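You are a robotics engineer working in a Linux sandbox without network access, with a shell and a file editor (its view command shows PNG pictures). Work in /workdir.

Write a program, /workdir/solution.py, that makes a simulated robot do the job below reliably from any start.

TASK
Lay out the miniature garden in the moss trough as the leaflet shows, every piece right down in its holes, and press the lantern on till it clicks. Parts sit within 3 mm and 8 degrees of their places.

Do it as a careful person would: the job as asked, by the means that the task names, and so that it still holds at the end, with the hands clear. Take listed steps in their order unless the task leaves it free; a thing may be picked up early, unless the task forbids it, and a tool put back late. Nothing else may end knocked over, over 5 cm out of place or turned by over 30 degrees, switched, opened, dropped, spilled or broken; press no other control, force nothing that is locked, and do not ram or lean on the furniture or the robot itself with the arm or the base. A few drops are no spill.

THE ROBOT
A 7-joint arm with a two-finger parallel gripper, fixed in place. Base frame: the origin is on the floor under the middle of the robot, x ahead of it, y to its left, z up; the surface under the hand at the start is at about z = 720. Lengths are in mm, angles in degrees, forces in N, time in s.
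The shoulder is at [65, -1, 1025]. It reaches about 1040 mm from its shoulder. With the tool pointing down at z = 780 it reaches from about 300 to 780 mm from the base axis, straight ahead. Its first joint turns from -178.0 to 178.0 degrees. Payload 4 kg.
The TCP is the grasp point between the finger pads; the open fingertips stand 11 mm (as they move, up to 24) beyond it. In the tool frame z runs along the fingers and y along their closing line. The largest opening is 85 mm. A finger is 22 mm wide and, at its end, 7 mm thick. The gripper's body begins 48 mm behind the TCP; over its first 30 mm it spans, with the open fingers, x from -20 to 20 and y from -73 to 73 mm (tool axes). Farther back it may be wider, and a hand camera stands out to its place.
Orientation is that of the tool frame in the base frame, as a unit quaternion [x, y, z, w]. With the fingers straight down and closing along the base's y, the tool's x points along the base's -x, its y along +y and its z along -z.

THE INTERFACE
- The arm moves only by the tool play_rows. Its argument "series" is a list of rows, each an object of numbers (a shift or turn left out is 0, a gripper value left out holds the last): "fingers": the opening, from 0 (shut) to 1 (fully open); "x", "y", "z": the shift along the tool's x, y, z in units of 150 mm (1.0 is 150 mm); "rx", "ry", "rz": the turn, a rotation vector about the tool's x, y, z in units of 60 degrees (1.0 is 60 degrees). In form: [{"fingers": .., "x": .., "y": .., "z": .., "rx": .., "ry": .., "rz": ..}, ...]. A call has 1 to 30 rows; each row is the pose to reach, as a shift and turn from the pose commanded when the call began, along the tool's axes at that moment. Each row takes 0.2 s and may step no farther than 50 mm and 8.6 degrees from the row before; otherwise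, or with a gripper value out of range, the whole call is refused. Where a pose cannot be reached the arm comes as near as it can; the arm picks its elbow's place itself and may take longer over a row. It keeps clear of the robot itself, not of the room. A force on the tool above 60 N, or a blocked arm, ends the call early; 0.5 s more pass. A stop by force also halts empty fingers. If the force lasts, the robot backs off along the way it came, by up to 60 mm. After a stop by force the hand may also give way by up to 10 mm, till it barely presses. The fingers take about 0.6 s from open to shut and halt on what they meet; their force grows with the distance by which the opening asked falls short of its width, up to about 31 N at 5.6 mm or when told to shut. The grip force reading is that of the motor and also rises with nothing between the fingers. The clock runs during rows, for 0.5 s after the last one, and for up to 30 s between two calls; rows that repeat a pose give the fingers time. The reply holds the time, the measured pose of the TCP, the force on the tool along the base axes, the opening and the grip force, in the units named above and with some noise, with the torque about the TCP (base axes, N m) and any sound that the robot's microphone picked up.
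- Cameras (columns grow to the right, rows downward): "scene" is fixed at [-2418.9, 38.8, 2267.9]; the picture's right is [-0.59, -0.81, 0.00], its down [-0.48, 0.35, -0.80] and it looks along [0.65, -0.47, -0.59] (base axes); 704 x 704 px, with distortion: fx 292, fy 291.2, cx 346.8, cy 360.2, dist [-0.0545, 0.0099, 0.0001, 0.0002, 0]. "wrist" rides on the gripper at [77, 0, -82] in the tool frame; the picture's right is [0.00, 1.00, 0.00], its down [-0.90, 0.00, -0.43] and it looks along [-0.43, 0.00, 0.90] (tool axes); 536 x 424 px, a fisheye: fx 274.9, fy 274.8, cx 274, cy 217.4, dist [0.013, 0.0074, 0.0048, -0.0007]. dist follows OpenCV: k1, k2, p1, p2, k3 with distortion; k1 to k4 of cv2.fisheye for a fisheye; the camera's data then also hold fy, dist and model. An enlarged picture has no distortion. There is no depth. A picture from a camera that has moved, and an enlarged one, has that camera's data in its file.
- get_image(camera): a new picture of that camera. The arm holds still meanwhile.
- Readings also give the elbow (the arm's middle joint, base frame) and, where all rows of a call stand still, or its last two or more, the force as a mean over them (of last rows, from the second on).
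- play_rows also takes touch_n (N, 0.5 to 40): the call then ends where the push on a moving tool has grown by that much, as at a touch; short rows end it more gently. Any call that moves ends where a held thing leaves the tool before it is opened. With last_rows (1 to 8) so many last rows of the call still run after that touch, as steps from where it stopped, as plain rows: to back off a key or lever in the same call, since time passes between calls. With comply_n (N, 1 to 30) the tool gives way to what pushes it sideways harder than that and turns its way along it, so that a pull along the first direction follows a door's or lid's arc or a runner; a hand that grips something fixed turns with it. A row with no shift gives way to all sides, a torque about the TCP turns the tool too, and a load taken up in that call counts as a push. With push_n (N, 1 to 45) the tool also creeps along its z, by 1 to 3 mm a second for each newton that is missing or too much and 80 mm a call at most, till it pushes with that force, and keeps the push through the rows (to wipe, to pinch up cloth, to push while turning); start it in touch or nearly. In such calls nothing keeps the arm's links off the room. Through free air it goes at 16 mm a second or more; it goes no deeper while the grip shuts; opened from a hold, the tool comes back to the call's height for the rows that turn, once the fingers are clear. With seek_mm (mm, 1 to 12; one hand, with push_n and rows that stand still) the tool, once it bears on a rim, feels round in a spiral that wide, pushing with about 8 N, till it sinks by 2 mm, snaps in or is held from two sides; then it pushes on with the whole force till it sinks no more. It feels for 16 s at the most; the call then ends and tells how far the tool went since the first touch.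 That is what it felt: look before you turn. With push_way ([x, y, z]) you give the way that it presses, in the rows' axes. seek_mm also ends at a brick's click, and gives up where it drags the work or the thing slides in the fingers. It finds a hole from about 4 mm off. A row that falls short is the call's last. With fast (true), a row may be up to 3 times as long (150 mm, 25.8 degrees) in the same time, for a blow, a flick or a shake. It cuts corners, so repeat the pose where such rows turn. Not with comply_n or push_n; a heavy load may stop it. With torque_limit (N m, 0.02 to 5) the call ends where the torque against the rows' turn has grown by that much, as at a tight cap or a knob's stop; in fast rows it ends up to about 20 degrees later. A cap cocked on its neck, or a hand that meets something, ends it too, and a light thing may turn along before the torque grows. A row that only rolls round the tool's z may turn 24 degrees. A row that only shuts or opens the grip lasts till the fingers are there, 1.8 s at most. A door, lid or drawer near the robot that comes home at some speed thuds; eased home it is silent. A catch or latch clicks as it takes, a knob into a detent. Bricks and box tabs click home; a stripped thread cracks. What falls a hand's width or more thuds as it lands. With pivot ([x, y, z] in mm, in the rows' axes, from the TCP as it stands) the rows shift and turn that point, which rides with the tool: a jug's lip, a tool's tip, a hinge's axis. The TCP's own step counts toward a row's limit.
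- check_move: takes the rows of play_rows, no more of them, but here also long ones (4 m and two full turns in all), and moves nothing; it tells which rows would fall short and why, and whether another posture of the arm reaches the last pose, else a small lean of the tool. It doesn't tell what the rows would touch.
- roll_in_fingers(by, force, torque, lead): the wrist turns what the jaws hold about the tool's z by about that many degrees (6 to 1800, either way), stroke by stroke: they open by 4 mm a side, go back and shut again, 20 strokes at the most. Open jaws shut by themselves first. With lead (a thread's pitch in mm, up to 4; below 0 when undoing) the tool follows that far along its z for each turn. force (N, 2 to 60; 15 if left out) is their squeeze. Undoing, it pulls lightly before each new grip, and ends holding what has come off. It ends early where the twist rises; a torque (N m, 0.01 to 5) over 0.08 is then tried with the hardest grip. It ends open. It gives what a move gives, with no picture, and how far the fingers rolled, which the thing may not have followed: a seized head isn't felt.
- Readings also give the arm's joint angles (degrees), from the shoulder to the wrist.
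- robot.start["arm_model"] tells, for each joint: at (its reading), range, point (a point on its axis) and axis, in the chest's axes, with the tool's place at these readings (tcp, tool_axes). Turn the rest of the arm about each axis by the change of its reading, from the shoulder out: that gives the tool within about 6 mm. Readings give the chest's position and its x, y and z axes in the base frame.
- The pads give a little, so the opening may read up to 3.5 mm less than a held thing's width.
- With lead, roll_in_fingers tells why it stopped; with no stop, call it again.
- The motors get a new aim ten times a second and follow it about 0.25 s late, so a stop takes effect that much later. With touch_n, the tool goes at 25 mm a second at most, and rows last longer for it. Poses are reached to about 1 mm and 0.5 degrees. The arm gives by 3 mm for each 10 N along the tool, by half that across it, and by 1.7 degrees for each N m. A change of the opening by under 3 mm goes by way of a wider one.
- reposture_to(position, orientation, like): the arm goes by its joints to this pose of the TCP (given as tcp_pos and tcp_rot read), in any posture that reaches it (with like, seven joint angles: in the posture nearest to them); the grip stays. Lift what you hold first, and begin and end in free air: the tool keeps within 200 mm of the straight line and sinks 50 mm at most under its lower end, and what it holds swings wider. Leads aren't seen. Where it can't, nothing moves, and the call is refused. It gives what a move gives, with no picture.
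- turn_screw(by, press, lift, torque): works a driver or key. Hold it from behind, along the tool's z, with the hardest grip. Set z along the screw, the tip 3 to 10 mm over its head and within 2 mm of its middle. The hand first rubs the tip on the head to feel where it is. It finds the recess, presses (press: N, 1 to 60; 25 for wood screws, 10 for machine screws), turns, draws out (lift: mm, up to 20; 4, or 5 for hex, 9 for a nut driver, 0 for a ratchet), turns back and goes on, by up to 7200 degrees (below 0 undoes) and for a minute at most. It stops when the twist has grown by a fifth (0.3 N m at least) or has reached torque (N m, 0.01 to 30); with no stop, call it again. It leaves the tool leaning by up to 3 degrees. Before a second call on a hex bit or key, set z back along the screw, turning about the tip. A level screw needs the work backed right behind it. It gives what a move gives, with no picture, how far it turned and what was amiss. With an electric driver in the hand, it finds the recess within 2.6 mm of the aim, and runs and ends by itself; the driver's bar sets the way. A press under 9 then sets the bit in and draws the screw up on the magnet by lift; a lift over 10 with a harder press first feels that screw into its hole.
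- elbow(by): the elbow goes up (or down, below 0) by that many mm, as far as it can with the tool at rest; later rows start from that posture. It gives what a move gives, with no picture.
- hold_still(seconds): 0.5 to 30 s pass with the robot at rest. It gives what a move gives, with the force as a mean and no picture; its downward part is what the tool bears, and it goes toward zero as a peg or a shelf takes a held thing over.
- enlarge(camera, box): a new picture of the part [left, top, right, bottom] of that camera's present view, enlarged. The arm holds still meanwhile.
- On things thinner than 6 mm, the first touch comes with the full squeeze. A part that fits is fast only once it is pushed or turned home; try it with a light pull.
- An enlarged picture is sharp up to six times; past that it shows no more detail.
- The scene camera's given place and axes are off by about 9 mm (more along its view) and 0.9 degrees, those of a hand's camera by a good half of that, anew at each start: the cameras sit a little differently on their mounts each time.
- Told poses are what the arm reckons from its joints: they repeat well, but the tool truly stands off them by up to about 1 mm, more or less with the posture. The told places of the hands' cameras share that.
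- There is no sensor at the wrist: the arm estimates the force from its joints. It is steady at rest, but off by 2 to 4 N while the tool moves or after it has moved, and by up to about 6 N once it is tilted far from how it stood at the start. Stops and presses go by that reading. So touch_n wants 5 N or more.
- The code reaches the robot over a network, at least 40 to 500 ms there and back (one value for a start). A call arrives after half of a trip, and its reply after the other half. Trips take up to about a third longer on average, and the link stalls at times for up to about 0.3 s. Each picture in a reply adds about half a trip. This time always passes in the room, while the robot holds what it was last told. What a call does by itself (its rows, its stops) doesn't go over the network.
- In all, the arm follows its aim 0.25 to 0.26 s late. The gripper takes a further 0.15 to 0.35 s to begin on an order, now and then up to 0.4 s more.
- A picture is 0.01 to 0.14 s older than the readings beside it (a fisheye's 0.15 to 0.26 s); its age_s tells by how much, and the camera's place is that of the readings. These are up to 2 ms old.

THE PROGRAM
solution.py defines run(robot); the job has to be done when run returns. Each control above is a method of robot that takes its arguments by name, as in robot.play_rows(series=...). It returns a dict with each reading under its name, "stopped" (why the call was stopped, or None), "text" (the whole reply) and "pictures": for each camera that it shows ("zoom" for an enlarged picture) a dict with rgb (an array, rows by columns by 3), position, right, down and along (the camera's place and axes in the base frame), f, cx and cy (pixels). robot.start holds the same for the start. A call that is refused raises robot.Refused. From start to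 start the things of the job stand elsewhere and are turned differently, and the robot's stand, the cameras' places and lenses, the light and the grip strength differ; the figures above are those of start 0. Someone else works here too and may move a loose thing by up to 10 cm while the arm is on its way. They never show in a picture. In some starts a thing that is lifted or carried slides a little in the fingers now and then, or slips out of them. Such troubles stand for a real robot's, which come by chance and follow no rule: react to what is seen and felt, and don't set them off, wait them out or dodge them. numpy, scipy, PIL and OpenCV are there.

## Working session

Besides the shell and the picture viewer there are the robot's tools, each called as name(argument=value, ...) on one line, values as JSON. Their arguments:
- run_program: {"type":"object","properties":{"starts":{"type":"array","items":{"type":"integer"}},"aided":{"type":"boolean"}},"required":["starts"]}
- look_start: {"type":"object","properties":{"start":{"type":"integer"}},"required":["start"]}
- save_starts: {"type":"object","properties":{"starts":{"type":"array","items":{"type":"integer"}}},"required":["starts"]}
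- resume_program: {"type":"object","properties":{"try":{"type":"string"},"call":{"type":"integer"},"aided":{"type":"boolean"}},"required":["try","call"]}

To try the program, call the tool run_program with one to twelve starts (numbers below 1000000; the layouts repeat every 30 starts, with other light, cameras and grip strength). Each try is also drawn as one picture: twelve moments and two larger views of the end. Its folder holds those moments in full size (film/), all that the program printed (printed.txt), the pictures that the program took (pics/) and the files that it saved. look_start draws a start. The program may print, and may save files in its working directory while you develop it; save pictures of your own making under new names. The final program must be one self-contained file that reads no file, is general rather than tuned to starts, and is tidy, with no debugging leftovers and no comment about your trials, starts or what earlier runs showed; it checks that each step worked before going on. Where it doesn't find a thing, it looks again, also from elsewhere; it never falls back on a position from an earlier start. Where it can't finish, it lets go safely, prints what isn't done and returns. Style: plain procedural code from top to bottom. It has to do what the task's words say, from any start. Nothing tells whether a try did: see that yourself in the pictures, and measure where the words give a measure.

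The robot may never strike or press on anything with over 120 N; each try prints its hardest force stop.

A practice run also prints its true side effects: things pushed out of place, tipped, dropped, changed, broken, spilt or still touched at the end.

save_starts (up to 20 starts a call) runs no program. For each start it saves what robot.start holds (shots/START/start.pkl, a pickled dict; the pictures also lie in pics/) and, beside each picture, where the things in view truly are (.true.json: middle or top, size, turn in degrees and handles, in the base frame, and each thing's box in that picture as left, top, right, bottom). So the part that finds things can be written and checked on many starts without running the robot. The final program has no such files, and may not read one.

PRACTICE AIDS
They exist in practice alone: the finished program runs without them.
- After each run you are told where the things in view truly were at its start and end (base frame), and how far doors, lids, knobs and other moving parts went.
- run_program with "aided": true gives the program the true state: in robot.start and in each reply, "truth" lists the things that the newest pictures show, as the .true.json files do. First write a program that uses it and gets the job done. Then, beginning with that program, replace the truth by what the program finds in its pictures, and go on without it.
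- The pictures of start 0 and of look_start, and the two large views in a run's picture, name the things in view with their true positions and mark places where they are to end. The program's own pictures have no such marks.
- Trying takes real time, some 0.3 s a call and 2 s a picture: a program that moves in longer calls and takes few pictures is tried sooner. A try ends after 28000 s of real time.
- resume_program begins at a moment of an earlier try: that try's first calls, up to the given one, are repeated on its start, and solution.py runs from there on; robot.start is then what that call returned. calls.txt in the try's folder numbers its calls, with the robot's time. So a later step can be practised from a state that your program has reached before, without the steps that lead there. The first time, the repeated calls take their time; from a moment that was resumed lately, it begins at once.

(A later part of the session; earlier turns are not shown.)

```bash
cd /workdir; cat src/h_work.py
```

```text
# ---------------------------------------------------------------- moving a piece

def firm(shift, swing):
    return np.diag([shift] * 3 + [swing] * 3)


def close_fit(job, piece, view, frame):
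    """The piece's pose in one view. If it is about where expected, what one view cannot tell well is kept."""
    solid = solid_of(piece["kind"])
    patches = patches_round(job, [view], apply(frame, solid["middle"]), solid["radius"] + 18, piece)
    loose = judge(solid, fit_edges(solid, frame, patches, (6, 4, 2.5, 1.5, 1), firm(0.1, 0.02)), patches)
    tight = judge(solid, fit_edges(solid, frame, patches, (2.5, 1.5, 1, 0.7), firm(4, 0.3)), patches)
    log("   close", "loose %.2f %.2f tight %.2f %.2f" % (loose["colour"], loose["edges"], tight["colour"], tight["edges"]), *[((apply(f["pose"], solid["middle"]) - apply(frame, solid["middle"])) @ view["tool"][:3, :3], turn_vector(f["pose"][:3, :3] @ frame[:3, :3].T) @ view["tool"][:3, :3]) for f in (loose, tight)])  # DEV
    return tight if tight["edges"] > loose["edges"] - 0.04 else loose


def check_hold(job):
    if finger_gap(job) < max(0.5 * job["held_gap"], job["held_gap"] - 15):
        piece, job["held"] = job["held"], None
        piece.update(last_seen=(middle_of(piece) + tool_pose(job)[:3, 3]) / 2, pose=None)
        raise Setback("it slipped out of the fingers")
    job["held"]["pose"] = tool_pose(job) @ job["hold"]


def pick_up(job, piece, move):
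    kind, gap = piece["kind"], move["width"] + SPARE
    tool = move["start"] @ move["grip"]
    piece["failed"].append(tool)
    above, wide = backed(tool, APPROACH), min(OPEN, gap + 35)
    travel(job, above, wide if clearance(job, above[None], wide)[0] > 6 else gap, onward=tool)
    fit = close_fit(job, piece, take_view(job, middle_of(piece), solid_of(kind)["radius"] + 20), move["start"])
    if not convincing(kind, fit) or np.greater(pose_gap(kind, fit["pose"], move["start"]), (4, 8)).any():
        raise Setback("it is not where it was")
    piece["pose"] = shifted(move["start"], apply(fit["pose"], solid_of(kind)["middle"]) - middle_of(piece))
    tool = piece["pose"] @ move["grip"]
    way_in = np.r_[line(tool_pose(job), tool, 5), [tool, tool]]
    if clearance(job, way_in, gap + 5, piece).min() > min(3, clearance(job, way_in, gap, piece).min()):
        gap += 5
    set_fingers(job, gap)
    play(job, as_rows(job, way_in), touch_n=7)
    if short_of(job, tool) > 2.5:
        raise Setback("the fingers met something")
    set_fingers(job, 0)
    log("   grip", finger_gap(job), move["width"], job["reply"]["gripper_force"], job["reply"]["force"])  # DEV
    if not max(0.75 * move["width"] - 2, 1.5) < finger_gap(job) < move["width"] + 4:
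        set_fingers(job, gap)
        raise Setback("the fingers did not close on it as planned")
    job.update(held=piece, hold=inverse(move["grip"]), held_gap=finger_gap(job))
    move_straight(job, shifted(tool, (DEPTHS.get(kind, PEG) + 8) * UP), 6)
    check_hold(job)
    piece["failed"].pop()


def sight_held(job, view, thorough):
    """Sees how the piece sits in the fingers."""
    piece = job["held"]
    kind = piece["kind"]
    fit = close_fit(job, piece, view, piece["pose"])
    if thorough or fit["edges"] < 0.48:
        found = search_at(job, piece, [view], middle_of(piece), [fit["pose"]])
        log("   searched in hand", found and "%.2f %.2f" % (found["colour"], found["edges"]))  # DEV
        if found is not None and found["total"] > 1.1 * fit["total"]:
            poses = same_poses(kind, found["pose"])
            fit = dict(found, pose=poses[length(turn_vector(poses[:, :3, :3] @ piece["pose"][:3, :3].T)).argmin()])
    if not convincing(kind, fit):
        raise Setback("it cannot be made out in the fingers")
    log("   in hand", dev_error(job, kind, fit["pose"]))  # DEV
    if np.greater(pose_gap(kind, fit["pose"], piece["pose"]), (2.5, 5)).any(): log("   SLID", np.round(pose_gap(kind, fit["pose"], piece["pose"]), 1), (apply(fit["pose"], solid_of(kind)["middle"]) - middle_of(piece)) @ view["tool"][:3, :3], "%.2f %.2f" % (fit["colour"], fit["edges"]))  # DEV
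    piece["pose"], job["hold"] = fit["pose"], inverse(view["tool"]) @ fit["pose"]


def sight_target(job, piece, move, view):
    """Where the piece has to go, as this view shows the holes or the piece that it goes on."""
    host, mouth = piece["host"] if move["final"] else None, move["end"][:3, 3] + move["depth"] * UP
    if host is None:
        solid, frame = make_solid([(colour, points) for colour, points in job["scenery"]["blocks"]
                                   if colour in ("cream", "hole", "board") and length(points - mouth).max() < 110]), np.eye(4)
    else:
        solid, frame = solid_of(host["kind"]), host["pose"]
    patches = patches_round(job, [view], mouth, 75, host)
    support, best = 0.3, frame
    for offset in np.r_[[0 * UP], 3 * turn_about(2, np.arange(0, 360, 60.0))[:, 0]]:
        if support < 0.6:
            seen = fit_edges(solid, shifted(frame, offset), patches, (2, 1.4, 1, 0.7), np.diag([2, 2, 4, 1e4, 1e4, 2]))
            total, shown = edge_support(solid, seen, patches)
            if shown / (total + 10) > support + 0.03:
                support, best = shown / (total + 10), seen
    log("   target", apply(best @ inverse(frame), mouth) - mouth, turn_vector((best @ inverse(frame))[:3, :3])[2].round(2), float(support), round(total))  # DEV
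    return best @ inverse(frame) @ move["end"]


def take_aim(job, piece, move, thorough=False):
    """The tool pose that brings the piece to its stop, from one view of both."""
    check_hold(job)
    view = take_view(job, (middle_of(piece) + move["end"][:3, 3]) / 2, 68)
    sight_held(job, view, thorough)
    end = sight_target(job, piece, move, view) if move["depth"] else move["end"]
    if piece["kind"] in ROUND:
        end = pose(end[:3, 3], least_turn(piece["pose"][:3, 2], end[:3, 2]) @ piece["pose"][:3, :3])
    costs, _ = grip_costs(job, piece, end[None], present_grip(job), least=-1)
    if pose_gap(piece["kind"], piece["pose"], end)[1] > 35 or not np.isfinite(costs[0]):
        raise Setback("it has shifted too far in the fingers")
    return end @ inverse(job["hold"])


def lower(job, tool, beyond, force):
    """Goes down slowly till something is felt; tells how far above the tool pose that was."""
    end = shifted(tool, -beyond * UP)
    play(job, as_rows(job, line(tool_pose(job), end, max(1.3, short_of(job, end) / 28))), touch_n=force)
    log("   lower", (tool_pose(job) - tool)[:3, 3], job["reply"]["force"], bool(job["reply"]["stopped"]), job["clicked"])  # DEV
    return tool_pose(job)[2, 3] - tool[2, 3]


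def push_home(job, tool, move):
    """Lowers the piece into its holes, feeling for them if it meets their rim; false if it stays out."""
    beyond, halfway = 0 if move["short"] else 2.5, max(3, move["depth"] / 2)
    left = lower(job, tool, beyond, 6)
    if left > 2.2:
        left = lower(job, tool, beyond, 10)
    if left > halfway:
        play(job, [{}] * 8, push_n=10, seek_mm=3, push_way=(-UP @ tool_pose(job)[:3, :3]).tolist())
        log("   seek", (tool_pose(job) - tool)[:3, 3], job["reply"]["force"], job["reply"]["stopped"])  # DEV
        left = tool_pose(job)[2, 3] - tool[2, 3]
    return left <= halfway


def press_on(job):
    """Presses the lantern down, harder each time, till it clicks."""
    down = -UP @ tool_pose(job)[:3, :3] / 150
    for depth in (2, 5, 9):
        play(job, [dict(zip("xyz", (share * depth * down).tolist())) for share in (0.25, 0.5, 0.75, 1, 1, 1, 0.5, 0, 0)])
        log("   press", depth, job["clicked"])  # DEV
        if job["clicked"]:
            return


def let_go(job):
    set_fingers(job, finger_gap(job) + SPARE)
    job["held"] = None
    move_straight(job, backed(tool_pose(job), APPROACH), 10)


def put_down(job, piece, move):
    tool, depth = move["end"] @ move["grip"], move["depth"]
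    piece["failed"].append(tool)
    travel(job, shifted(tool, (depth + 22) * UP), onward=tool)
    for attempt in range(3):
        tool = take_aim(job, piece, move, thorough=attempt > 0)
        move_straight(job, shifted(tool, (depth + 4) * UP), 8)
        if not depth:
            lower(job, tool, 0, 6)
            break
        tool = take_aim(job, piece, move)
        move_straight(job, shifted(tool, (depth + 3) * UP), 4)
        if push_home(job, tool, move):
            break
        move_straight(job, shifted(tool_pose(job), 22 * UP), 6)
    else:
        raise Setback("it does not go into its holes")
    if piece["kind"] == "lantern" and move["final"]:
        press_on(job)
    piece["pose"] = shifted(move["end"], -move["short"] * UP)
    let_go(job)
    piece["failed"].pop()


def lay_down_anyhow(job, piece):
    """Lowers the piece, however it is held, till it bears on a free part of a rack or on what is below."""
    spots = [spot for spot in SPARE_SPOTS if is_free(job, piece, spot, 60)]
    with suppress(Setback):
        if spots:
            spot = min(spots, key=lambda spot: length(spot - middle_of(piece)))
            travel(job, pose(spot + 100 * UP, tool_pose(job)[:3, :3]))
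    lower(job, shifted(tool_pose(job), (BENCH - tool_pose(job)[2, 3]) * UP), 0, 6)
    check_hold(job)
    let_go(job)


def recover(job):
    """Gets the hand empty and free. What it still holds is set down on a rack."""
    piece = job["held"]
    with suppress(Setback):
        if piece is not None:
            check_hold(job)
            move = best_move(job, piece, spare_stops(job, piece), present_grip(job))
            log("  aside", move.get("note"))  # DEV
            if np.isfinite(move["cost"]):
                put_down(job, piece, move)
    with suppress(Setback):
        if job["held"] is not None:
            log("  ANYHOW")  # DEV
            lay_down_anyhow(job, piece)
    with suppress(Setback):
        if clearance(job, tool_pose(job)[None], finger_gap(job))[0] < 12:
            move_straight(job, backed(tool_pose(job), 45), 10)


# ---------------------------------------------------------------- the job

def move_garden(job, change):
    """Takes in that the trough has moved, with all that stands in it."""
    log("   GARDEN MOVED", change[:3, 3], turn_vector(change[:3, :3])[2])  # DEV
    job["trough"] = change @ job["trough"]
    for piece in job["pieces"]:
        if piece["done"]:
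            piece["pose"] = change @ piece["pose"]
    set_room(job)


def check_trough(job):
    centre = apply(job["trough"], MOSS * UP)
    go_to_viewpoint(job, centre, (0, -0.1, 1), 330)
    frame, rings, _ = match_rings(ring_centres(take_view(job, centre, 190), centre))
    if len(rings) >= 6 and length(apply(frame, RINGS[rings]) - apply(job["trough"], RINGS[rings])).max() > 3:
        move_garden(job, frame @ inverse(job["trough"]))


def misfit(job, piece, frame):
    """How far the piece, in that pose, is shifted from its place, and by what angle it is turned."""
    goal, middle = goal_of(job, piece), solid_of(piece["kind"])["middle"]
    return apply(frame, middle) - apply(goal, middle), pose_gap(piece["kind"], frame, goal)[1]


def sits_right(job, piece, frame):
    """A piece that stands this low and straight near its place can only be right down in its holes."""
    shift, swing = misfit(job, piece, frame)
    return length(shift[:2]) < 6 and -4 < shift[2] < 2.2 and swing < 6


def place_piece(job, piece):
    """Looks at the piece and moves it, over and over, till it is seen to sit right."""
    setbacks = 0
    for _ in range(9):
        dev_mark(job)  # DEV
        try:
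            if setbacks == 2:
                check_trough(job)
            if setbacks == 5 or not locate(job, piece):
                return
            if sits_right(job, piece, piece["pose"]):
                log("PLACED", piece["kind"], *misfit(job, piece, piece["pose"]))  # DEV
                shift = misfit(job, piece, piece["pose"])[0] * [1, 1, 0]
                piece.update(pose=goal_of(job, piece), done=True)
                if length(shift) > 2 and piece["host"] is None:
                    move_garden(job, pose(shift))
                return
            move = plan_move(job, piece)
            pick_up(job, piece, move)
            put_down(job, piece, move)
        except Setback as reason:
            print(f"{piece['kind']}: {reason}")
            log("SETBACK", piece["kind"], reason)  # DEV
            setbacks += 1
            recover(job)


def check_garden(job):
    """Looks the garden over; a piece that is not seen to sit right is taken in hand again."""
    views = [view for x in (-65, 65) for view in look_round(job, apply(job["trough"], (x, 0, MOSS + 20)), 105, 270, 28)]
    for piece in job["pieces"]:
        if piece["done"]:
            kind, spot = piece["kind"], middle_of(piece)
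            fit = best_fit(kind, [piece["pose"]], patches_round(job, views_of(views, spot, 3), spot, solid_of(kind)["radius"] + 10, piece))
            piece["done"] = convincing(kind, fit) and sits_right(job, piece, fit["pose"])
            log("FINAL", kind, piece["done"], "%.2f %.2f" % (fit["colour"], fit["edges"]), *misfit(job, piece, fit["pose"]))  # DEV


def start_job(robot):
    start, pieces = robot.start, []
    for kind, host, place in LEAFLET:
        pieces.append({"kind": kind, "host": next((p for p in pieces if p["kind"] == host), None), "place": place,
                       "pose": None, "last_seen": MOSS * UP, "failed": [], "done": False})
    job = {"robot": robot, "reply": start, "arm": arm_sizes(start), "lens": start["pictures"]["wrist"],
           "model": {name: np.array(value, float) for name, value in start["arm_model"].items()},
           "kit": np.eye(4), "trough": np.eye(4), "tent": None, "tint": (0, 0), "random": np.random.default_rng(0),
           "pieces": pieces, "held": None, "clicked": False}
    job["mount"] = job["told_mount"] = inverse(tool_pose(job)) @ camera_pose(job["lens"])
    set_room(job)
    return job


def get_bearings(job):
    if dev_resume(job): return True  # DEV
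    for _ in range(3):
        try:
            job["kit"] = np.eye(4)
            find_trough(job)
            calibrate(job)
            survey(job)
            return True
        except Setback as reason:
            print(f"looking round: {reason}")
    return False


def run(robot):
    job = start_job(robot)
    pieces = job["pieces"]
    if get_bearings(job):
        for _ in range(3):
            for piece in pieces:
                if not piece["done"] and (piece["host"] is None or piece["host"]["done"]):
                    place_piece(job, piece)
            check_garden(job)
            if all(piece["done"] for piece in pieces):
                break
        with suppress(Setback):
            travel(job, easy_pose(job, MOSS * UP, 430, 1000))
    undone = [piece["kind"] for piece in pieces if not piece["done"]]
    print("Not in place: " + ", ".join(undone) if undone else "All pieces are in place.")
    print("The lantern clicked." if job["clicked"] else "The lantern was not heard to click.")
```

```bash
cd /workdir; cat src/a_geometry.py src/b_kit.py
```

```text
"""Lays out the miniature garden in the order of the leaflet.

Lengths are in mm and angles in degrees. A pose is a 4 x 4 matrix. Unless said otherwise it is
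given in the kit's frame: origin on the floor under the middle of the trough, x along the trough
to the right, y to the back, z up.
"""
from contextlib import suppress
from functools import lru_cache, partial
from itertools import product

import cv2
import numpy as np
from scipy import ndimage, sparse
from scipy.optimize import least_squares
from scipy.spatial import ConvexHull
from scipy.spatial.transform import Rotation

cv2.setNumThreads(1)

# ---------------------------------------------------------------- geometry

UP = np.array([0.0, 0.0, 1.0])


def length(v):
    return np.sqrt(np.einsum("...i,...i", v, v))


def unit(v):
    v = np.asarray(v, float)
    return v / (length(v)[..., None] + 1e-12)


def turn(vector):
    return Rotation.from_rotvec(np.array(vector, float), degrees=True).as_matrix()


def turn_about(axis, angle):
    return turn(np.multiply.outer(angle, np.eye(3)[axis]))


def turn_vector(rotation):
    return Rotation.from_matrix(rotation).as_rotvec(degrees=True)


def pose(place=(0, 0, 0), rotation=np.eye(3)):
    shape = np.broadcast_shapes(np.shape(place)[:-1], np.shape(rotation)[:-2])
    result = np.zeros(shape + (4, 4))
    result[..., :3, :3], result[..., :3, 3], result[..., 3, 3] = rotation, place, 1
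    return result


def inverse(frame):
    rotation = np.swapaxes(frame[..., :3, :3], -1, -2)
    return pose(-(rotation @ frame[..., :3, 3:])[..., 0], rotation)


def apply(frame, points):
    return np.asarray(points) @ frame[:3, :3].T + frame[:3, 3]


def shifted(frame, by):
    result = frame.copy()
    result[..., :3, 3] += by
    return result


def nudged(frame, step, pivot):
    """The frame turned by step[3:] about the pivot and shifted by step[:3]."""
    rotation = turn(step[3:6])
    return pose(pivot + step[:3] - rotation @ pivot, rotation) @ frame


def angle_between(a, b):
    return np.degrees(np.arccos(np.clip((unit(a) * unit(b)).sum(-1), -1, 1)))


def frame_along(z, x_hint):
    """A rotation with the given z axis and its x axis as near the hint as can be."""
    z = unit(z)
    y = unit(np.cross(z, x_hint))
    return np.stack([np.cross(y, z), y, np.broadcast_to(z, y.shape)], -1)


def least_turn(a, b):
    """The smallest rotation that takes direction a to direction b."""
    return turn(unit(np.cross(a, b) + [1e-9, 0, 0]) * angle_between(a, b))


def batches(items, most):
    """The items in equal parts of at most that many."""
    return np.array_split(items, -(-len(items) // most)) if len(items) else []


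def directions(count):
    z = 1 - (2 * np.arange(count) + 1) / count
    around = np.arange(count) * np.pi * (3 - np.sqrt(5))
    return np.c_[np.sqrt(1 - z * z) * np.cos(around), np.sqrt(1 - z * z) * np.sin(around), z]


# ---------------------------------------------------------------- solids
# A solid is a union of convex blocks, each given by its colour and its corners.

def box(colour, xs, ys, zs):
    return colour, np.array([(x, y, z) for x in xs for y in ys for z in zs], float)


def span(middle, width):
    return middle - width / 2, middle + width / 2


def lathe(colour, profile, x=0.0, y=0.0, sides=20):
    around = (np.arange(sides) + 0.5) * 2 * np.pi / sides
    return colour, np.array([(x + r * np.cos(a), y + r * np.sin(a), z) for r, z in profile for a in around])


def prism_x(colour, xs, outline):
    return colour, np.array([(x, y, z) for x in xs for y, z in outline], float)


def prism_y(colour, ys, outline):
    return colour, np.array([(x, y, z) for y in ys for x, z in outline], float)


def placed(frame, blocks):
    return [(colour, apply(frame, points)) for colour, points in blocks]


def make_solid(blocks, spacing=1.5):
    """Collects the faces of the blocks and points along their edges."""
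    planes, balls, edges = [], [], []
    corners = np.concatenate([points for _, points in blocks])
    offset = 0
    for _, points in blocks:
        hull = ConvexHull(points)
        planes.append(np.float32(np.unique(hull.equations.round(5) + 0.0, axis=0)))
        balls.append(np.r_[points.mean(0), length(points - points.mean(0)).max() + 0.5])
        normals = hull.equations[:, :3]
        for k in range(3):
            other = hull.neighbors[:, k]
            bent = ((normals * normals[other]).sum(1) < 0.9999) & (other > np.arange(len(other)))
            ends = np.delete(hull.simplices, k, axis=1) + offset
            edges.append(np.c_[ends, normals, normals[other]][bent])
        offset += len(points)
    edges = np.concatenate(edges)
    ends = edges[:, :2].astype(int)
    along = corners[ends[:, 1]] - corners[ends[:, 0]]
    counts = np.maximum(1, np.round(length(along) / spacing)).astype(int)
    index = np.repeat(np.arange(len(edges)), counts)
    share = np.concatenate([(np.arange(n) + 0.5) / n for n in counts])
    middle = (corners.min(0) + corners.max(0)) / 2
    return {
        "blocks": blocks, "corners": corners, "middle": middle, "radius": length(corners - middle).max(),
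        "planes": planes, "balls": np.array(balls),
        "colours": np.array([COLOUR_INDEX[colour] for colour, _ in blocks]),
        "edge": corners[ends[index, 0]] + along[index] * share[:, None],
        "tangent": unit(along)[index], "faces": edges[index, 2:].reshape(-1, 2, 3),
        "weight": (length(along) / counts / spacing)[index],
        "ends": ends[index], "share": share,  # DEV
    }


def cast(solid, origin, targets):
    """Where rays from the origin first meet the solid: share of the way to the target, colour, normal."""
    rays = np.float32(targets - origin)
    depth, colour, normal = np.full(len(rays), 9.0, np.float32), np.full(len(rays), -1), np.zeros((len(rays), 3))
    balls = np.float32(solid["balls"] - np.r_[origin, 0])
    touch = (balls[:, :3] ** 2).sum(1) - balls[:, 3] ** 2
    within = balls[:, :3] @ (rays.T / length(rays)) > np.where(touch > 0, np.sqrt(abs(touch)), -np.inf)[:, None]
    for block in np.flatnonzero(within.any(1)):
        planes, near = solid["planes"][block], np.flatnonzero(within[block])
        height = planes[:, :3] @ np.float32(origin) + planes[:, 3]
        front = height > 0
        if front.any():
            rate = (planes[:, :3] / -np.where(front, height, np.minimum(height, -1e-6))[:, None]) @ rays[near].T
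            entry = rate[front].min(0)
            hit = np.flatnonzero((entry > rate[~front].max(0)) & (entry * depth[near] > 1))
            depth[near[hit]], colour[near[hit]] = 1 / entry[hit], solid["colours"][block]
            normal[near[hit]] = planes[front][rate[:, hit][front].argmin(0), :3]
    return depth, colour, normal


def distance(solid, points):
    """How far the points are outside the solid, erring low near corners."""
    points = np.float32(points).reshape(-1, 3).T
    return np.min([(p[:, :3] @ points + p[:, 3:]).max(0) for p in solid["planes"]], axis=0)


def add_skin(solid, count):
    """Adds evenly spread points of the outer surface, with their normals and colours."""
    random = np.random.default_rng(0)
    hulls = [ConvexHull(points) for _, points in solid["blocks"]]
    triangles = np.concatenate([hull.points[hull.simplices] for hull in hulls])
    normals = np.concatenate([hull.equations[:, :3] for hull in hulls])
    colours = np.repeat(solid["colours"], [len(hull.simplices) for hull in hulls])
    area = np.cumsum(length(np.cross(triangles[:, 1] - triangles[:, 0], triangles[:, 2] - triangles[:, 0])))
    chosen = random.permutation(np.searchsorted(area, (np.arange(count) + 0.5) / count * area[-1]))
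    points = np.einsum("nk,nkj->nj", random.dirichlet([1, 1, 1], count), triangles[chosen])
    outer = distance(solid, points + 0.1 * normals[chosen]) > 0.05
    solid.update(skin=points[outer], skin_normal=normals[chosen][outer], skin_colour=colours[chosen][outer])
    return solid


def visible_edges(solid, eye):
    """The edge points that show from the eye, with the colour on their left and right (-1: none)."""
    sight = unit(solid["edge"] - eye)
    facing = np.einsum("nfj,nj->nf", solid["faces"], sight) < 0
    sharp = (solid["faces"][:, 0] * solid["faces"][:, 1]).sum(1) < 0.72
    index = np.flatnonzero((facing[:, 0] != facing[:, 1]) | (sharp & facing.any(1)))
    points = solid["edge"][index]
    aside = 0.45 * unit(np.cross(sight[index], solid["tangent"][index]))
    depth, colour, normal = cast(solid, eye, np.concatenate([points, points - aside, points + aside]))
    depth, colour, normal = depth.reshape(3, -1), colour.reshape(3, -1), normal.reshape(3, -1, 3)
    depth = (depth - 1) * length(points - eye)
    marked = (colour[1] != colour[2]) | ((normal[1] * normal[2]).sum(1) < 0.6) | (abs(depth[1] - depth[2]) > 8)
    keep = (depth[0] > -0.3) & marked
    return index[keep], colour[1:, keep].T


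# ---------------------------------------------------------------- the kit

# Look of each material: log brightness, redness and blueness, then the spread of the three.
COLOURS = {
    "white": (5.05, 0.12, -0.21, 0.25, 0.06, 0.06), "stone": (4.65, 0.12, -0.22, 0.30, 0.06, 0.06),
    "red": (4.58, 1.37, -0.23, 0.25, 0.24, 0.10), "glass": (4.50, -0.02, -0.03, 0.35, 0.15, 0.14),
    "thatch": (4.70, 0.39, -0.97, 0.22, 0.05, 0.07), "brown": (4.35, 0.50, -0.45, 0.27, 0.10, 0.13),
    "brick": (4.49, 0.62, -0.40, 0.22, 0.16, 0.06), "clay": (4.65, 0.86, -0.68, 0.22, 0.05, 0.06),
    "water": (4.25, -0.33, 0.13, 0.18, 0.11, 0.07), "brass": (4.57, 0.43, -1.04, 0.40, 0.13, 0.22),
    "tan": (4.89, 0.30, -0.55, 0.22, 0.04, 0.04), "green": (3.73, -0.63, -0.81, 0.24, 0.14, 0.12),
    "black": (3.90, 0.10, -0.14, 0.28, 0.10, 0.11), "amber": (4.68, 0.47, -1.34, 0.18, 0.06, 0.13),
    "blue": (4.58, -0.46, 0.36, 0.28, 0.11, 0.08), "tile": (4.55, 0.94, -0.35, 0.24, 0.14, 0.11),
    "cream": (5.05, 0.17, -0.54, 0.18, 0.05, 0.06), "bench": (4.52, 0.33, -0.41, 0.19, 0.03, 0.04),
    "board": (4.83, 0.29, -0.54, 0.22, 0.035, 0.04), "cork": (4.94, 0.39, -0.55, 0.20, 0.04, 0.045),
    "moss": (4.21, -0.30, -1.30, 0.24, 0.09, 0.25), "hole": (3.90, 0.05, -0.14, 0.45, 0.10, 0.20),
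    "steel": (4.00, 0.12, -0.16, 0.45, 0.11, 0.14), "rail": (4.60, 1.00, -0.36, 0.25, 0.28, 0.10),
    "any": (4.40, 0.25, -0.45, 0.60, 0.50, 0.45),
}
COLOUR_INDEX = {name: i for i, name in enumerate(COLOURS)}
COLOUR_TABLE = np.float32(list(COLOURS.values()))

BENCH, BOARD, RACK, MOSS = 720.0, 730.0, 744.0, 762.0
PEG = 12.0
SIDES = (-1, 1)


def peg(x=0.0):
    return lathe("brass", [(2, 0), (3, 1), (3, PEG)], x, sides=14)


def cottage_blocks():
    blocks = [box("stone", (-25, 25), (-20, 20), (0, 19)), box("white", (-25, 25), (-20, 20), (19, 33)),
              box("red", (-17, -5), (-20.6, -20), (17, 43)), box("glass", span(11, 13), (-20.4, -20), span(36, 13))]
    for s in SIDES:
        blocks += [box("white", (s * 15.4, s * 25), (-20, 20), (33, 54)),
                   box("white", (-15.4, 15.4), (s * 10.4, s * 20), (33, 54)),
                   box("glass", (s * 25, s * 25.4), span(0, 13), span(36, 13))]
    return blocks


def roof_blocks():
    gable = [(-26, 16), (26, 16), (0, 38)]
    return [box("brown", (-15, 15), (-10, 10), (0, 8)), box("thatch", (-28, 28), (-26, 26), (8, 16)),
            prism_x("thatch", (-28, 7.5), gable), prism_x("thatch", (18.5, 28), gable),
            *[prism_x("thatch", (7.5, 18.5), [(s * 26, 16), (s * 5.5, 16), (s * 5.5, 33.35)]) for s in SIDES]]


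def canopy_blocks():
    axle = lathe("brown", [(2.4, -19), (2.4, 19)], 44, sides=10)[1][:, ::-1]
    return [peg(-23.5), peg(23.5), ("brown", axle),
            prism_x("tile", (-28, 28), [(-17, 52.2), (17, 52.2), (-17, 60), (17, 60), (0, 71)]),
            *[box("brown", span(s * 23.5, 8.8), span(0, 8.8), (PEG, 52.2)) for s in SIDES]]


def bridge_blocks():
    arch = [(x, 25 - 9 * (x / 28) ** 2) for x in np.linspace(-28, 28, 9)]
    rail = [(x, 34 - 9.6 * (x / 26.7) ** 2) for x in np.linspace(-26.7, 26.7, 7)]
    blocks = [peg(-21), peg(21), prism_y("tan", (-12, 12), [(-28, PEG), (28, PEG)] + arch)]
    for s in SIDES:
        ys = span(s * 10.5, 1.8)
        blocks += [prism_y("rail", ys, [(x, z + d * 1.3) for x, z in rail[i:i + 2] for d in SIDES]) for i in range(6)]
        blocks += [box("rail", span(x, 1.9), ys, (15, 34 - 9.6 * (x / 26.7) ** 2)) for x in np.linspace(-25.8, 25.8, 5)]
    return blocks


def seat_blocks():
    return [peg(-14), peg(14), box("blue", (-20, 20), (-8, 8), (21, 24)), box("blue", (-20, 20), (5, 7.8), (24, 38)),
            *[box("blue", span(s * 14, 9), span(0, 13.8), (PEG, 21)) for s in SIDES]]


def fence_blocks():
    picket = [(-2.5, 15), (2.5, 15), (-2.5, 37.2), (2.5, 37.2), (0, 40.8)]
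    return [peg(-20), peg(20), box("white", (-27, 27), (-4.5, 4.5), (PEG, 15)),
            box("white", (-26, 26), (-2, 2), (28, 31)),
            *[prism_y("white", (-1.45, 1.45), [(x + i * 7.83, z) for x, z in picket]) for i in range(-3, 4)]]


BLOCKS = {
    "cottage": cottage_blocks(), "roof": roof_blocks(), "canopy": canopy_blocks(), "bridge": bridge_blocks(),
    "seat": seat_blocks(), "fence": fence_blocks(),
    "chimney": [box("brick", (-5, 5), (-5, 5), (0, 36)), lathe("clay", [(3.3, 36), (3.1, 42)], sides=12)],
    "well": [lathe("stone", [(16, 0), (16, 31), (15, 32)], sides=28),
             lathe("water", [(11.4, 31), (11.4, 32.1)], sides=28)],
    "fir": [peg(), lathe("brown", [(5, PEG), (5, 26)]), lathe("green", [(18, 26), (9.8, 42)]),
            lathe("green", [(15, 42), (8.6, 57)]), lathe("green", [(11, 57), (0.9, 86)])],
    "post": [peg(), lathe("black", [(8, PEG), (8, 17), (6, 21)]), lathe("black", [(6, 21), (6, 52)]),
             lathe("brass", [(3, 52), (3, 57.6), (2, 59.5)], sides=14)],
    "lantern": [lathe("black", [(7.5, 0), (7.5, 8)]), lathe("amber", [(7.5, 8), (8.4, 20)]),
                lathe("black", [(9.5, 20), (9.5, 21.5), (2, 28)])],
    "toadstool": [peg(), lathe("white", [(6.5, PEG), (5, 30)]),
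                  lathe("red", [(12, 30), (12.2, 35), (10.7, 39), (8, 42), (1, 44)])],
}
PEG_XS = {"canopy": (-23.5, 23.5), "bridge": (-21, 21), "seat": (-14, 14), "fence": (-20, 20),
          "fir": (0,), "post": (0,), "toadstool": (0,)}
KEY_COLOURS = {"cottage": ["white"], "roof": ["thatch"], "fir": ["green"], "seat": ["blue"], "canopy": ["tile"],
               "fence": ["white"], "well": ["stone", "water"], "toadstool": ["red"], "chimney": ["brick", "clay"],
               "lantern": ["black", "amber"], "post": ["black"], "bridge": ["rail", "brass"]}
ROUND = ("well", "fir", "post", "lantern", "toadstool")
# Turns about its upright axis that leave a piece as it is.
SYMMETRY = {"cottage": [0], "roof": [0], "seat": [0], "canopy": [0, 180], "bridge": [0, 180], "fence": [0, 180],
            "chimney": [0, 90, 180, 270], **{kind: list(range(0, 360, 15)) for kind in ROUND}}

# The leaflet, step by step: the piece, the piece that it sits on, and the place of its foot on that or in the trough.
LEAFLET = [
    ("cottage", None, (-90, 46, MOSS - 14)),
    ("roof", "cottage", (0, 0, 46)),
    ("chimney", "roof", (13, 0, 18)),
    ("well", None, (88, 50, MOSS - 14)),
    ("canopy", None, (88, 50, MOSS - PEG)),
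    ("bridge", None, (24, -8, MOSS - PEG)),
    ("fir", None, (-18, 56, MOSS - PEG)),
    ("post", None, (-40, -16, MOSS - PEG)),
    ("lantern", "post", (0, 0, 52)),
    ("toadstool", None, (112, -8, MOSS - PEG)),
    ("toadstool", None, (74, -28, MOSS - PEG)),
    ("seat", None, (-98, -20, MOSS - PEG)),
    ("fence", None, (-96, -66, MOSS - PEG)),
    ("fence", None, (-34, -66, MOSS - PEG)),
    ("fence", None, (94, -66, MOSS - PEG)),
]
# The holes of the two racks beside the trough, where a piece can stand for a new grip.
RACK_SLOTS = {"fir": [(-320, 85)], "seat": [(-320, 15)], "post": [(-345, -70)], "canopy": [(320, 90)],
              "bridge": [(320, 25)], "toadstool": [(215, 25), (215, -35)],
              "fence": [(320, -35), (320, -90), (222, -90)]}
RACK_POCKETS = {"cottage": (-215, 85, BOARD), "roof": (-215, 0, RACK - 8), "chimney": (-215, -85, BOARD),
                "well": (215, 90, BOARD)}
RINGS = np.array([(x + dx, y, MOSS) for kind, _, (x, y, _) in LEAFLET for dx in PEG_XS.get(kind, ())])
RACK_HOLES = np.array([(x + dx, y, RACK) for kind in RACK_SLOTS for x, y in RACK_SLOTS[kind] for dx in PEG_XS[kind]])

GROUND = [box("bench", (-465, 465), (-260, 490), (600, BENCH)), box("board", (-410, 410), (-145, 145), (700, BOARD)),
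          *[box("cork", (s * 175, s * 375), (-122.5, 122.5), (700, RACK)) for s in SIDES]]
TROUGH = [box("clay", (-139, 139), (-94, 94), (700, MOSS))]
# Room to keep out of: the counter and the next table, what stands on them, the cloth, the wall and its shelf.
FURNITURE = [box("any", (-1500, -475), (-110, 600), (600, 880)), box("any", (-1500, -535), (-150, 600), (600, 960)),
             box("any", (475, 1500), (-900, 600), (600, 752)), box("any", (630, 1500), (-900, 600), (600, 1050)),
             box("any", (-400, -140), (320, 600), (600, 790)),
             box("any", (-1500, 1500), (480, 600), (600, 2000)), box("any", (-1500, 1500), (220, 600), (1220, 2000))]
TENT = [prism_x("any", (-210, 210), [(-96.5, 0), (96.5, 0), (0, 265)])]


def disc(colour, x, y, z, radius, lift):
    return lathe(colour, [(radius, z - 0.1), (radius, z + lift)], x, y, sides=24 if radius > 10 else 16)


def trough_marks():
    """The moss, stream, rings and holes, as thin blocks on top of the trough."""
    blocks = [box("moss", (-133, 133), (-88, 88), (750, MOSS + 0.02)), box("any", (7, 42), (-88, 88), (750, MOSS + 0.03)),
              box("hole", span(-90, 51), span(46, 41), (MOSS - 0.1, MOSS + 0.06)), disc("hole", 88, 50, MOSS, 16.6, 0.06)]
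    for ring in RINGS:
        blocks += [disc("cream", *ring, 6.1, 0.04), disc("hole", *ring, 3.7, 0.06)]
    return blocks


def rack_marks():
    blocks = [disc("board", *RACK_POCKETS["well"][:2], RACK, 16.6, 0.06)]
    for kind, (width, depth) in (("cottage", (51, 41)), ("roof", (31, 21)), ("chimney", (11, 11))):
        x, y, _ = RACK_POCKETS[kind]
        blocks.append(box("board", span(x, width), span(y, depth), (RACK - 0.1, RACK + 0.06)))
    return blocks + [disc("hole", *hole, 3.7, 0.06) for hole in RACK_HOLES]


@lru_cache(None)
def solid_of(kind):
    return add_skin(make_solid(BLOCKS[kind]), 1500)


# ---------------------------------------------------------------- the hand

OPEN = 85.0


def finger_tip(gap):
    """How far the fingertips stand beyond the TCP."""
    return np.sqrt(57.5 ** 2 - (gap / 2 - 5.6) ** 2) - 33


def link(half_width, a, b, radius):
    along = unit(np.subtract(b, a)) * radius
    across = along[::-1] * [1, -1]
    corners = [end + s * across * k + out * along * m
               for end, out in ((a, -1), (b, 1)) for s in SIDES for k, m in ((1, 0.4), (0.4, 1))]
    return prism_x("steel", (-half_width, half_width), corners)


def finger_blocks(gap):
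    """The finger on the +y side, in the tool's frame."""
    y, tip = gap / 2, finger_tip(gap)
    joint, heel = np.array([y + 7.6, tip - 44.5]), np.array([y + 25.6, tip - 51])
    swing = np.arctan2(37, 44) - np.arctan2(joint[0] - 13.2, joint[1] + 77.5) - 0.12
    crank = np.array([30.6 + 31.7 * np.cos(swing), -83.5 + 31.7 * np.sin(swing)])
    return [box("steel", (-11, 11), (y, y + 7.3), (tip - 37.5, tip)),
            prism_x("steel", (-7.5, 7.5), [(y + 7, tip - 6), (y + 12.5, tip - 6), (y + 14, tip - 12),
                                           (y + 14, tip - 44), (y + 7, tip - 44)]),
            link(13.5, joint, heel, 6.5), link(19.5, np.array([13.2, -77.5]), joint, 6.3), link(13.5, crank, heel, 6.5)]


def palm_blocks():
    camera = apply(pose((77, 0, -82), turn_about(1, -25.5)), box("steel", (-14, 14), (-14, 14), (-28, 0))[1])
    return [box("steel", (-19, 19), (-44, 44), (-100, -72)), box("steel", (-15, 15), (-26, 26), (-75, -48)),
            lathe("steel", [(41, -150), (41, -92)], sides=8), box("steel", (-57, -30), (-20, 20), (-125, -77)),
            ("steel", np.r_[camera, box("steel", (30, 31), (-8, 8), (-125, -108))[1]]),
            box("steel", (0, 85), (-48, 48), (-185, -130)), lathe("steel", [(52, -370), (52, -145)], sides=8)]


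@lru_cache(None)
def hand_solid(gap):
    finger = finger_blocks(gap)
    return make_solid(finger + [(colour, points * [1, -1, 1]) for colour, points in finger] + palm_blocks(), 8)
```

```bash
cd /workdir; cat src/c_motion.py
```

```text
# ---------------------------------------------------------------- room for the hand
# "job" is a dict with the robot, its last reply, the calibration and all that is known of the pieces.

class Setback(Exception):
    """A step did not work out; the piece is tried again from a new look."""


def set_room(job):
    """Takes in where the trough and the leaflet stand; till the leaflet is found, it is given a wide berth."""
    trough = placed(job["trough"], TROUGH)
    scenery = GROUND + rack_marks() + trough + placed(job["trough"], trough_marks())
    if job["tent"] is None:
        card = [prism_x("any", (-220, 470), [(150, BENCH), (450, BENCH), (245, 990), (450, 990)])]
    else:
        card = placed(job["tent"], TENT)
        scenery += card
    job["scenery"], job["room"] = make_solid(scenery, 500), make_solid(GROUND + FURNITURE + trough + card, 500)
    ledges = make_solid(GROUND[1:] + trough + card, 8)["edge"]
    job["ledges"] = ledges[ledges[:, 2] > BENCH + 5]


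@lru_cache(None)
def outline_points(kind, spacing=5):
    """Points that stand in for a piece in checks for room."""
    solid = solid_of(kind)
    points = np.r_[solid["corners"], solid["edge"], solid["skin"]]
    points = points[np.argsort(-length(points - solid["middle"]))]
    return points[np.unique(np.floor(points / spacing), axis=0, return_index=True)[1]]


def middle_of(piece):
    return apply(piece["pose"], solid_of(piece["kind"])["middle"])


def others(job, *left_out):
    return [p for p in job["pieces"] if p["pose"] is not None and not any(p is q for q in left_out)]


def spread(frames, points):
    """The points as each of the frames places them."""
    frames = np.float32(frames)
    return np.float32(points) @ frames[:, :3, :3].transpose(0, 2, 1) + frames[:, None, :3, 3]


def least_distance(solid, points, wanted, enough):
    """For each row of points, the least distance of the wanted ones from the solid."""
    gaps = np.full(wanted.shape, enough, np.float32)
    if wanted.any():
        gaps[wanted] = distance(solid, points[wanted])
    return gaps.min(1, initial=enough)


def hand_to_points(tools, gap, points, enough=25):
    local = spread(inverse(tools), points)
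    x, y, z = abs(local[..., 0]), abs(local[..., 1]), local[..., 2]
    near = (z < 25 + enough) & (y < 75 + enough) & (x < np.where(z > enough - 70, 20, 105) + enough)
    return least_distance(hand_solid(round(gap)), local, near, enough)


def hand_to_room(job, tools, gap, enough=25):
    hand = hand_solid(round(gap))
    points = spread(tools, hand["corners"])
    near = (points[..., 2] < MOSS + enough) | (abs(points[..., 0]) > 465 - enough) | (points[..., 1] > 150 - enough)
    return least_distance(job["room"], points, near, enough)


def points_near(job, pieces, tools, reach):
    points = np.concatenate([job["ledges"]] + [apply(p["pose"], outline_points(p["kind"])) for p in pieces])
    places = tools[:, :3, 3]
    return points[((points > places.min(0) - reach) & (points < places.max(0) + reach)).all(1)]


def piece_clearance(job, piece, poses, room=True, enough=25):
    """How far the piece stays from the other pieces, and from the room, in each of the poses."""
    points = spread(poses, outline_points(piece["kind"]))
    gaps = least_distance(job["room"], points, np.full(points.shape[:2], room), enough)
    for other in others(job, piece):
        solid = solid_of(other["kind"])
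        near = length(points - middle_of(other)) < solid["radius"] + enough
        gaps = np.minimum(gaps, least_distance(solid, apply(inverse(other["pose"]), points), near, enough))
    return gaps


def clearance(job, tools, gap, left_out=None):
    """How far the hand, with what it holds, stays from everything in each of the tool poses."""
    held = job["held"]
    gaps = np.minimum(hand_to_room(job, tools, gap),
                      hand_to_points(tools, gap, points_near(job, others(job, held, left_out), tools, 260)))
    if held is not None:
        gaps = np.minimum(gaps, piece_clearance(job, held, tools @ job["hold"]))
    return gaps


# ---------------------------------------------------------------- the arm

JOINT_LIMITS = np.array([175, 126, 175, 145, 175, 117, 175])
TOOL_DOWN = np.diag([1.0, -1.0, -1.0])


def arm_sizes(start):
    model = start["arm_model"]
    first, shoulder, _, elbow, _, wrist, _ = np.array(model["point"])
    return (np.r_[first[:2], shoulder[2]] + start["chest position"],
            length(elbow - shoulder), length(wrist - elbow), length(model["tcp"] - wrist))


def joint_angles(job, tools, swivel=0.0):
    """Joint angles for the tool poses, with the elbow up and swung aside by the swivel; elbow 0 if out of reach."""
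    shoulder, upper, fore, hand = job["arm"]
    tools = job["kit"] @ tools
    wrist = tools[:, :3, 3] - hand * tools[:, :3, 2] - shoulder
    out, far = unit(wrist), np.clip(length(wrist), 150, upper + fore - 1e-3)[:, None]
    rise = unit(UP - out * out[:, 2:])
    rise = rise * np.cos(np.radians(swivel)) + np.cross(out, rise) * np.sin(np.radians(swivel))
    ahead = (upper ** 2 - fore ** 2 + far ** 2) / (2 * far)
    elbow = out * ahead + rise * np.sqrt(upper ** 2 - ahead ** 2)
    angles, frame = [], np.eye(3)[None]
    for sign, limb in ((1, elbow), (-1, out * far - elbow), (-1, tools[:, :3, 2])):
        local = (limb[:, None] @ frame)[:, 0]
        around, bend = np.degrees(np.arctan2(local[:, 1], local[:, 0])), angle_between(local, UP)
        frame = frame @ turn_about(2, around) @ turn_about(1, bend)
        angles += [sign * around, bend]
    local = (-tools[:, None, :3, 0] @ frame)[:, 0]
    return np.stack(angles + [-np.degrees(np.arctan2(local[:, 1], local[:, 0]))], 1)


def jacobian(job, angles):
    """How the tool shifts and turns (base axes) with each joint."""
    model, frame, points, axes = job["model"], np.eye(4), [], []
    for point, axis, rotation in zip(model["point"], model["axis"], turn((angles - model["at"])[:, None] * model["axis"])):
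        points.append(apply(frame, point))
        axes.append(frame[:3, :3] @ axis)
        frame = frame @ pose(point - rotation @ point, rotation)
    return np.c_[np.radians(np.cross(axes, apply(frame, model["tcp"]) - points)), axes].T


def joints_along(job, tools):
    """The joint angles that the arm will take through the poses, moving its joints as little as it can."""
    tools = job["kit"] @ np.r_[[tool_pose(job)], tools]
    swings = turn_vector(tools[1:, :3, :3] @ tools[:-1, :3, :3].transpose(0, 2, 1))
    angles = [np.array(job["reply"]["joint angles"])]
    for step in np.c_[np.diff(tools[:, :3, 3], axis=0), swings]:
        halfway = angles[-1] + np.linalg.pinv(jacobian(job, angles[-1])) @ step / 2
        angles.append(angles[-1] + np.linalg.pinv(jacobian(job, halfway)) @ step)
    return np.array(angles)


def wrapped(angle):
    return (angle + 180) % 360 - 180


def wrist_trouble(q):
    """0 for a wrist bent the usual way, 1 for one that is nearly straight or bent back."""
    return np.clip(np.maximum(2 - q[:, 5] / 15, abs(q[:, 4]) / 30 - 2.5), 0, 1)


def arm_strain(job, tools):
    """0 where the arm is at ease, growing toward its limits, infinite beyond them."""
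    q = joint_angles(job, tools)
    spare = np.min([q[:, 3] - 12, JOINT_LIMITS[3] - 5 - q[:, 3], JOINT_LIMITS[5] - 5 - q[:, 5]], axis=0)
    radius = length((job["kit"] @ tools)[:, :2, 3])
    strain = np.clip(1 - spare / 14, 0, 1) + 0.6 * wrist_trouble(q) + np.clip(abs(wrapped(q[:, 4] + q[:, 6])) / 40 - 3.5, 0, 1)
    return np.where((spare > 0) & (radius > 290), strain, np.inf)


def robot_foot(job):
    return apply(inverse(job["kit"]), job["arm"][0] * [1, 1, 0])


def tool_pose(job):
    reply = job["reply"]
    return inverse(job["kit"]) @ pose(reply["tcp_pos"], Rotation.from_quat(reply["tcp_rot"]).as_matrix())


def finger_gap(job):
    return job["reply"]["finger_gap"]


def as_rows(job, tools):
    steps = inverse(tool_pose(job)) @ np.asarray(tools)
    swings = turn_vector(steps[:, :3, :3])
    for i in range(1, len(swings)):
        if length(swings[i] - swings[i - 1]) > 180:
            swings[i] -= 360 * unit(swings[i])
    values = np.c_[steps[:, :3, 3] / 150, swings / 60]
    return [dict(zip(("x", "y", "z", "rx", "ry", "rz"), row.tolist())) for row in values]


def opening(gap):
    return {"fingers": float(np.clip(gap / OPEN, 0, 1))}


def line(start, end, step=40.0):
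    """Tool poses along the straight way, a row apart."""
    shift, swing = end[:3, 3] - start[:3, 3], turn_vector(end[:3, :3] @ start[:3, :3].T)
    count = int(max(length(shift) / step, length(swing) / 7.5)) + 1
    share = np.arange(1, count + 1)[:, None] / count
    return pose(start[:3, 3] + share * shift, turn(share * swing) @ start[:3, :3])


def play(job, rows, **options):
    try:
        job["reply"] = job["robot"].play_rows(series=rows, **options)
    except job["robot"].Refused as reason:
        raise Setback(f"the move was refused ({reason})")
    sound = job["reply"]["text"].partition("heard:")[2].partition("\n")[0]
    job["clicked"] |= "snap" in sound or "click" in sound


def short_of(job, tool):
    return length(tool_pose(job)[:3, 3] - tool[:3, 3])


def follow(job, tools, gap=None):
    """Runs through the poses and comes to rest in the last one; the fingers move once there is room for that."""
    tools = np.concatenate([tools, tools[-1:], tools[-1:]])
    moving = np.zeros(len(tools), bool) if gap is None else np.logical_or.accumulate(clearance(job, tools, gap) > 8)
    for part in batches(np.arange(len(tools)), 30):
        play(job, [dict(row, **opening(gap)) if moving[i] else row for i, row in zip(part, as_rows(job, tools[part]))])
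        if job["reply"]["stopped"] or short_of(job, tools[part[-1]]) > 12:
            raise Setback(f"the arm stopped short ({job['reply']['stopped']})")


def move_straight(job, tool, step=40.0):
    follow(job, line(tool_pose(job), tool, step))


def set_fingers(job, gap):
    play(job, [opening(gap)])


def lean_and_twist(tool):
    lean = least_turn(-UP, tool[:3, 2])
    across = lean.T @ tool[:3, 0]
    return turn_vector(lean), np.degrees(np.arctan2(across[1], across[0]))


def crossing(start, end, long_way, bulge):
    """Tool poses from start to end, twisting the short or the long way round, with the bulge as an added lean halfway."""
    (lean, twist), (end_lean, end_twist) = lean_and_twist(start), lean_and_twist(end)
    swing = wrapped(end_twist - twist)
    swing -= 360 * np.sign(swing) * long_way
    shift = end[:3, 3] - start[:3, 3]
    share = np.linspace(0, 1, 41)[:, None]
    for _ in range(2):
        leans = lean + share * (end_lean - lean) + np.sin(np.pi * share) * bulge
        rotations = turn(leans) @ turn_about(2, twist + share[:, 0] * swing) @ TOOL_DOWN
        tools = pose(start[:3, 3] + share * shift, rotations)
        rate = length(turn_vector(rotations[1:] @ rotations[:-1].transpose(0, 2, 1))).max() * (len(share) - 1)
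        share = np.linspace(0, 1, int(max(length(shift) / 38, rate / 7.5)) + 2)[:, None]
    return tools


def eased(job, tools):
    """The poses, leaned outward where the arm would otherwise be stretched or its wrist bent too far."""
    axes = unit(np.cross(tools[:, :3, 3] - robot_foot(job), UP))
    for _ in range(10):
        q = joint_angles(job, tools)
        tools = pose(tools[:, :3, 3], turn(axes * ((q[:, 3:4] < 16) | (q[:, 5:6] > 110))) @ tools[:, :3, :3])
    return tools


def clear_route(job, tools, gap):
    """The crossing, raised as far as it takes to pass over everything; None if that is not enough."""
    start, end = tools[0], tools[-1]
    halfway = shifted(tools[1:], (tools[0, :3, 3] - tools[1, :3, 3]) / 2)
    for floor in np.arange(min(start[2, 3], end[2, 3]), max(1120, start[2, 3] + 1), 12):
        raised = np.concatenate([tools, halfway])
        raised = eased(job, shifted(raised, np.maximum(floor - raised[:, 2, 3:], 0) * UP))
        if all(clearance(job, raised, g).min() >= 12 for g in {round(gap), round(finger_gap(job))}):
            raised = raised[:len(tools)]
            return np.concatenate([line(start, raised[0]), raised[1:], line(raised[-1], end, 25)])
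    return None


def within_limits(job, tools):
    """Whether the arm gets through the poses smoothly, with no joint at its end, and leaves its wrist the usual way."""
    q = joints_along(job, tools)
    return ((abs(q) < np.maximum(JOINT_LIMITS - 2, abs(q[0]) + 1)).all() and abs(np.diff(q, axis=0)).max() < 22
            and q[:, 3].min() > min(6, q[0, 3] - 1) and (q[-1, 5] > 0 or wrist_trouble(joint_angles(job, tools[-1:]))[0] > 0))


def robot_agrees(job, tools):
    picks = np.unique(np.linspace(0, len(tools) - 1, min(len(tools), 30)).round().astype(int))
    try:
        reply = job["robot"].check_move(series=as_rows(job, tools[picks]))
    except job["robot"].Refused:
        log("check refused")  # DEV
        return False
    if "short" in reply["text"]: log("CHECK", reply["text"][:300])  # DEV
    return "short" not in reply["text"]


def find_route(job, tool, gap, onward, fussy=True):
    """A clear route that the arm can take, and from which it can go on to the onward pose."""
    ahead = line(tool, onward, 15)
    out = unit(tool[:3, 3] - robot_foot(job) - tool[2, 3] * UP)
    for bulge, long_way in product((0, 25, -25, 45, -45), (False, True)):
        tools = crossing(tool_pose(job), tool, long_way, bulge * out)
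        if not fussy or within_limits(job, np.r_[tools, ahead]):
            route = clear_route(job, tools, gap)
            if route is not None and (not fussy or within_limits(job, route)) and robot_agrees(job, np.r_[route, ahead]):
                return route
    return None


def easy_pose(job, toward, radius, height):
    """The tool pointing down with the wrist unwound, that far out from the robot toward the point."""
    foot = robot_foot(job)
    out = unit((toward - foot) * [1, 1, 0])
    return pose(foot + radius * out + height * UP, frame_along(-UP, out))


def change_posture(job, toward):
    """Goes by the joints to an easy posture high above the bench."""
    for radius, height in ((430, 1000), (350, 1080), (500, 1060)):
        tool = easy_pose(job, toward, radius, height)
        base = job["kit"] @ tool
        with suppress(job["robot"].Refused):
            job["reply"] = job["robot"].reposture_to(
                position=base[:3, 3].tolist(), orientation=Rotation.from_matrix(base[:3, :3]).as_quat().tolist(),
                like=joint_angles(job, tool[None])[0].tolist())
            return not job["reply"]["stopped"]
    return False


def raise_elbow(job):
    """Keeps the elbow up, away from the furniture, as the plans assume."""
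    shoulder, upper, _, _ = job["arm"]
    sag = shoulder[2] + upper * np.cos(np.radians(joint_angles(job, tool_pose(job)[None])[0, 1])) - job["reply"]["elbow"][2]
    if sag > 25:
        log("elbow", sag, job["reply"]["joint angles"])  # DEV
        with suppress(job["robot"].Refused):
            job["reply"] = job["robot"].elbow(by=float(sag))
        log("  now", job["reply"]["joint angles"])  # DEV


def untangle(job, tool, fully):
    """Makes a halt in an easy pose on the way to the tool pose; fully: high up, with a fresh posture."""
    here = tool_pose(job)
    between = np.clip((here + tool)[:3, 3] / 2, [-250, -80, 0], [300, 30, 950])
    radius = np.clip(length((between - robot_foot(job))[:2]), 470, 600)
    halt = easy_pose(job, between, 430, 1000) if fully else easy_pose(job, between, radius, max(between[2], 920))
    route = find_route(job, halt, finger_gap(job), halt, fussy=not fully)
    log("untangle", fully, route is not None, job["reply"]["joint angles"], joint_angles(job, tool[None]).round())  # DEV
    if route is not None:
        follow(job, route)
    elif fully:
        for goal in (shifted(here, max(halt[2, 3] - here[2, 3], 0) * UP), pose(halt[:3, 3], here[:3, :3])):
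            play(job, as_rows(job, line(tool_pose(job), goal)))
    if fully and tool_pose(job)[2, 3] > 950:
        change_posture(job, between)


def travel(job, tool, gap=None, onward=None):
    """Takes the tool to the pose over everything in its way."""
    for attempt in range(3):
        if attempt:
            untangle(job, tool, fully=attempt == 2)
        raise_elbow(job)
        route = find_route(job, tool, gap or finger_gap(job), tool if onward is None else onward, fussy=attempt < 2)
        if route is not None:
            return follow(job, route, gap)
    raise Setback("the arm finds no way there")
```

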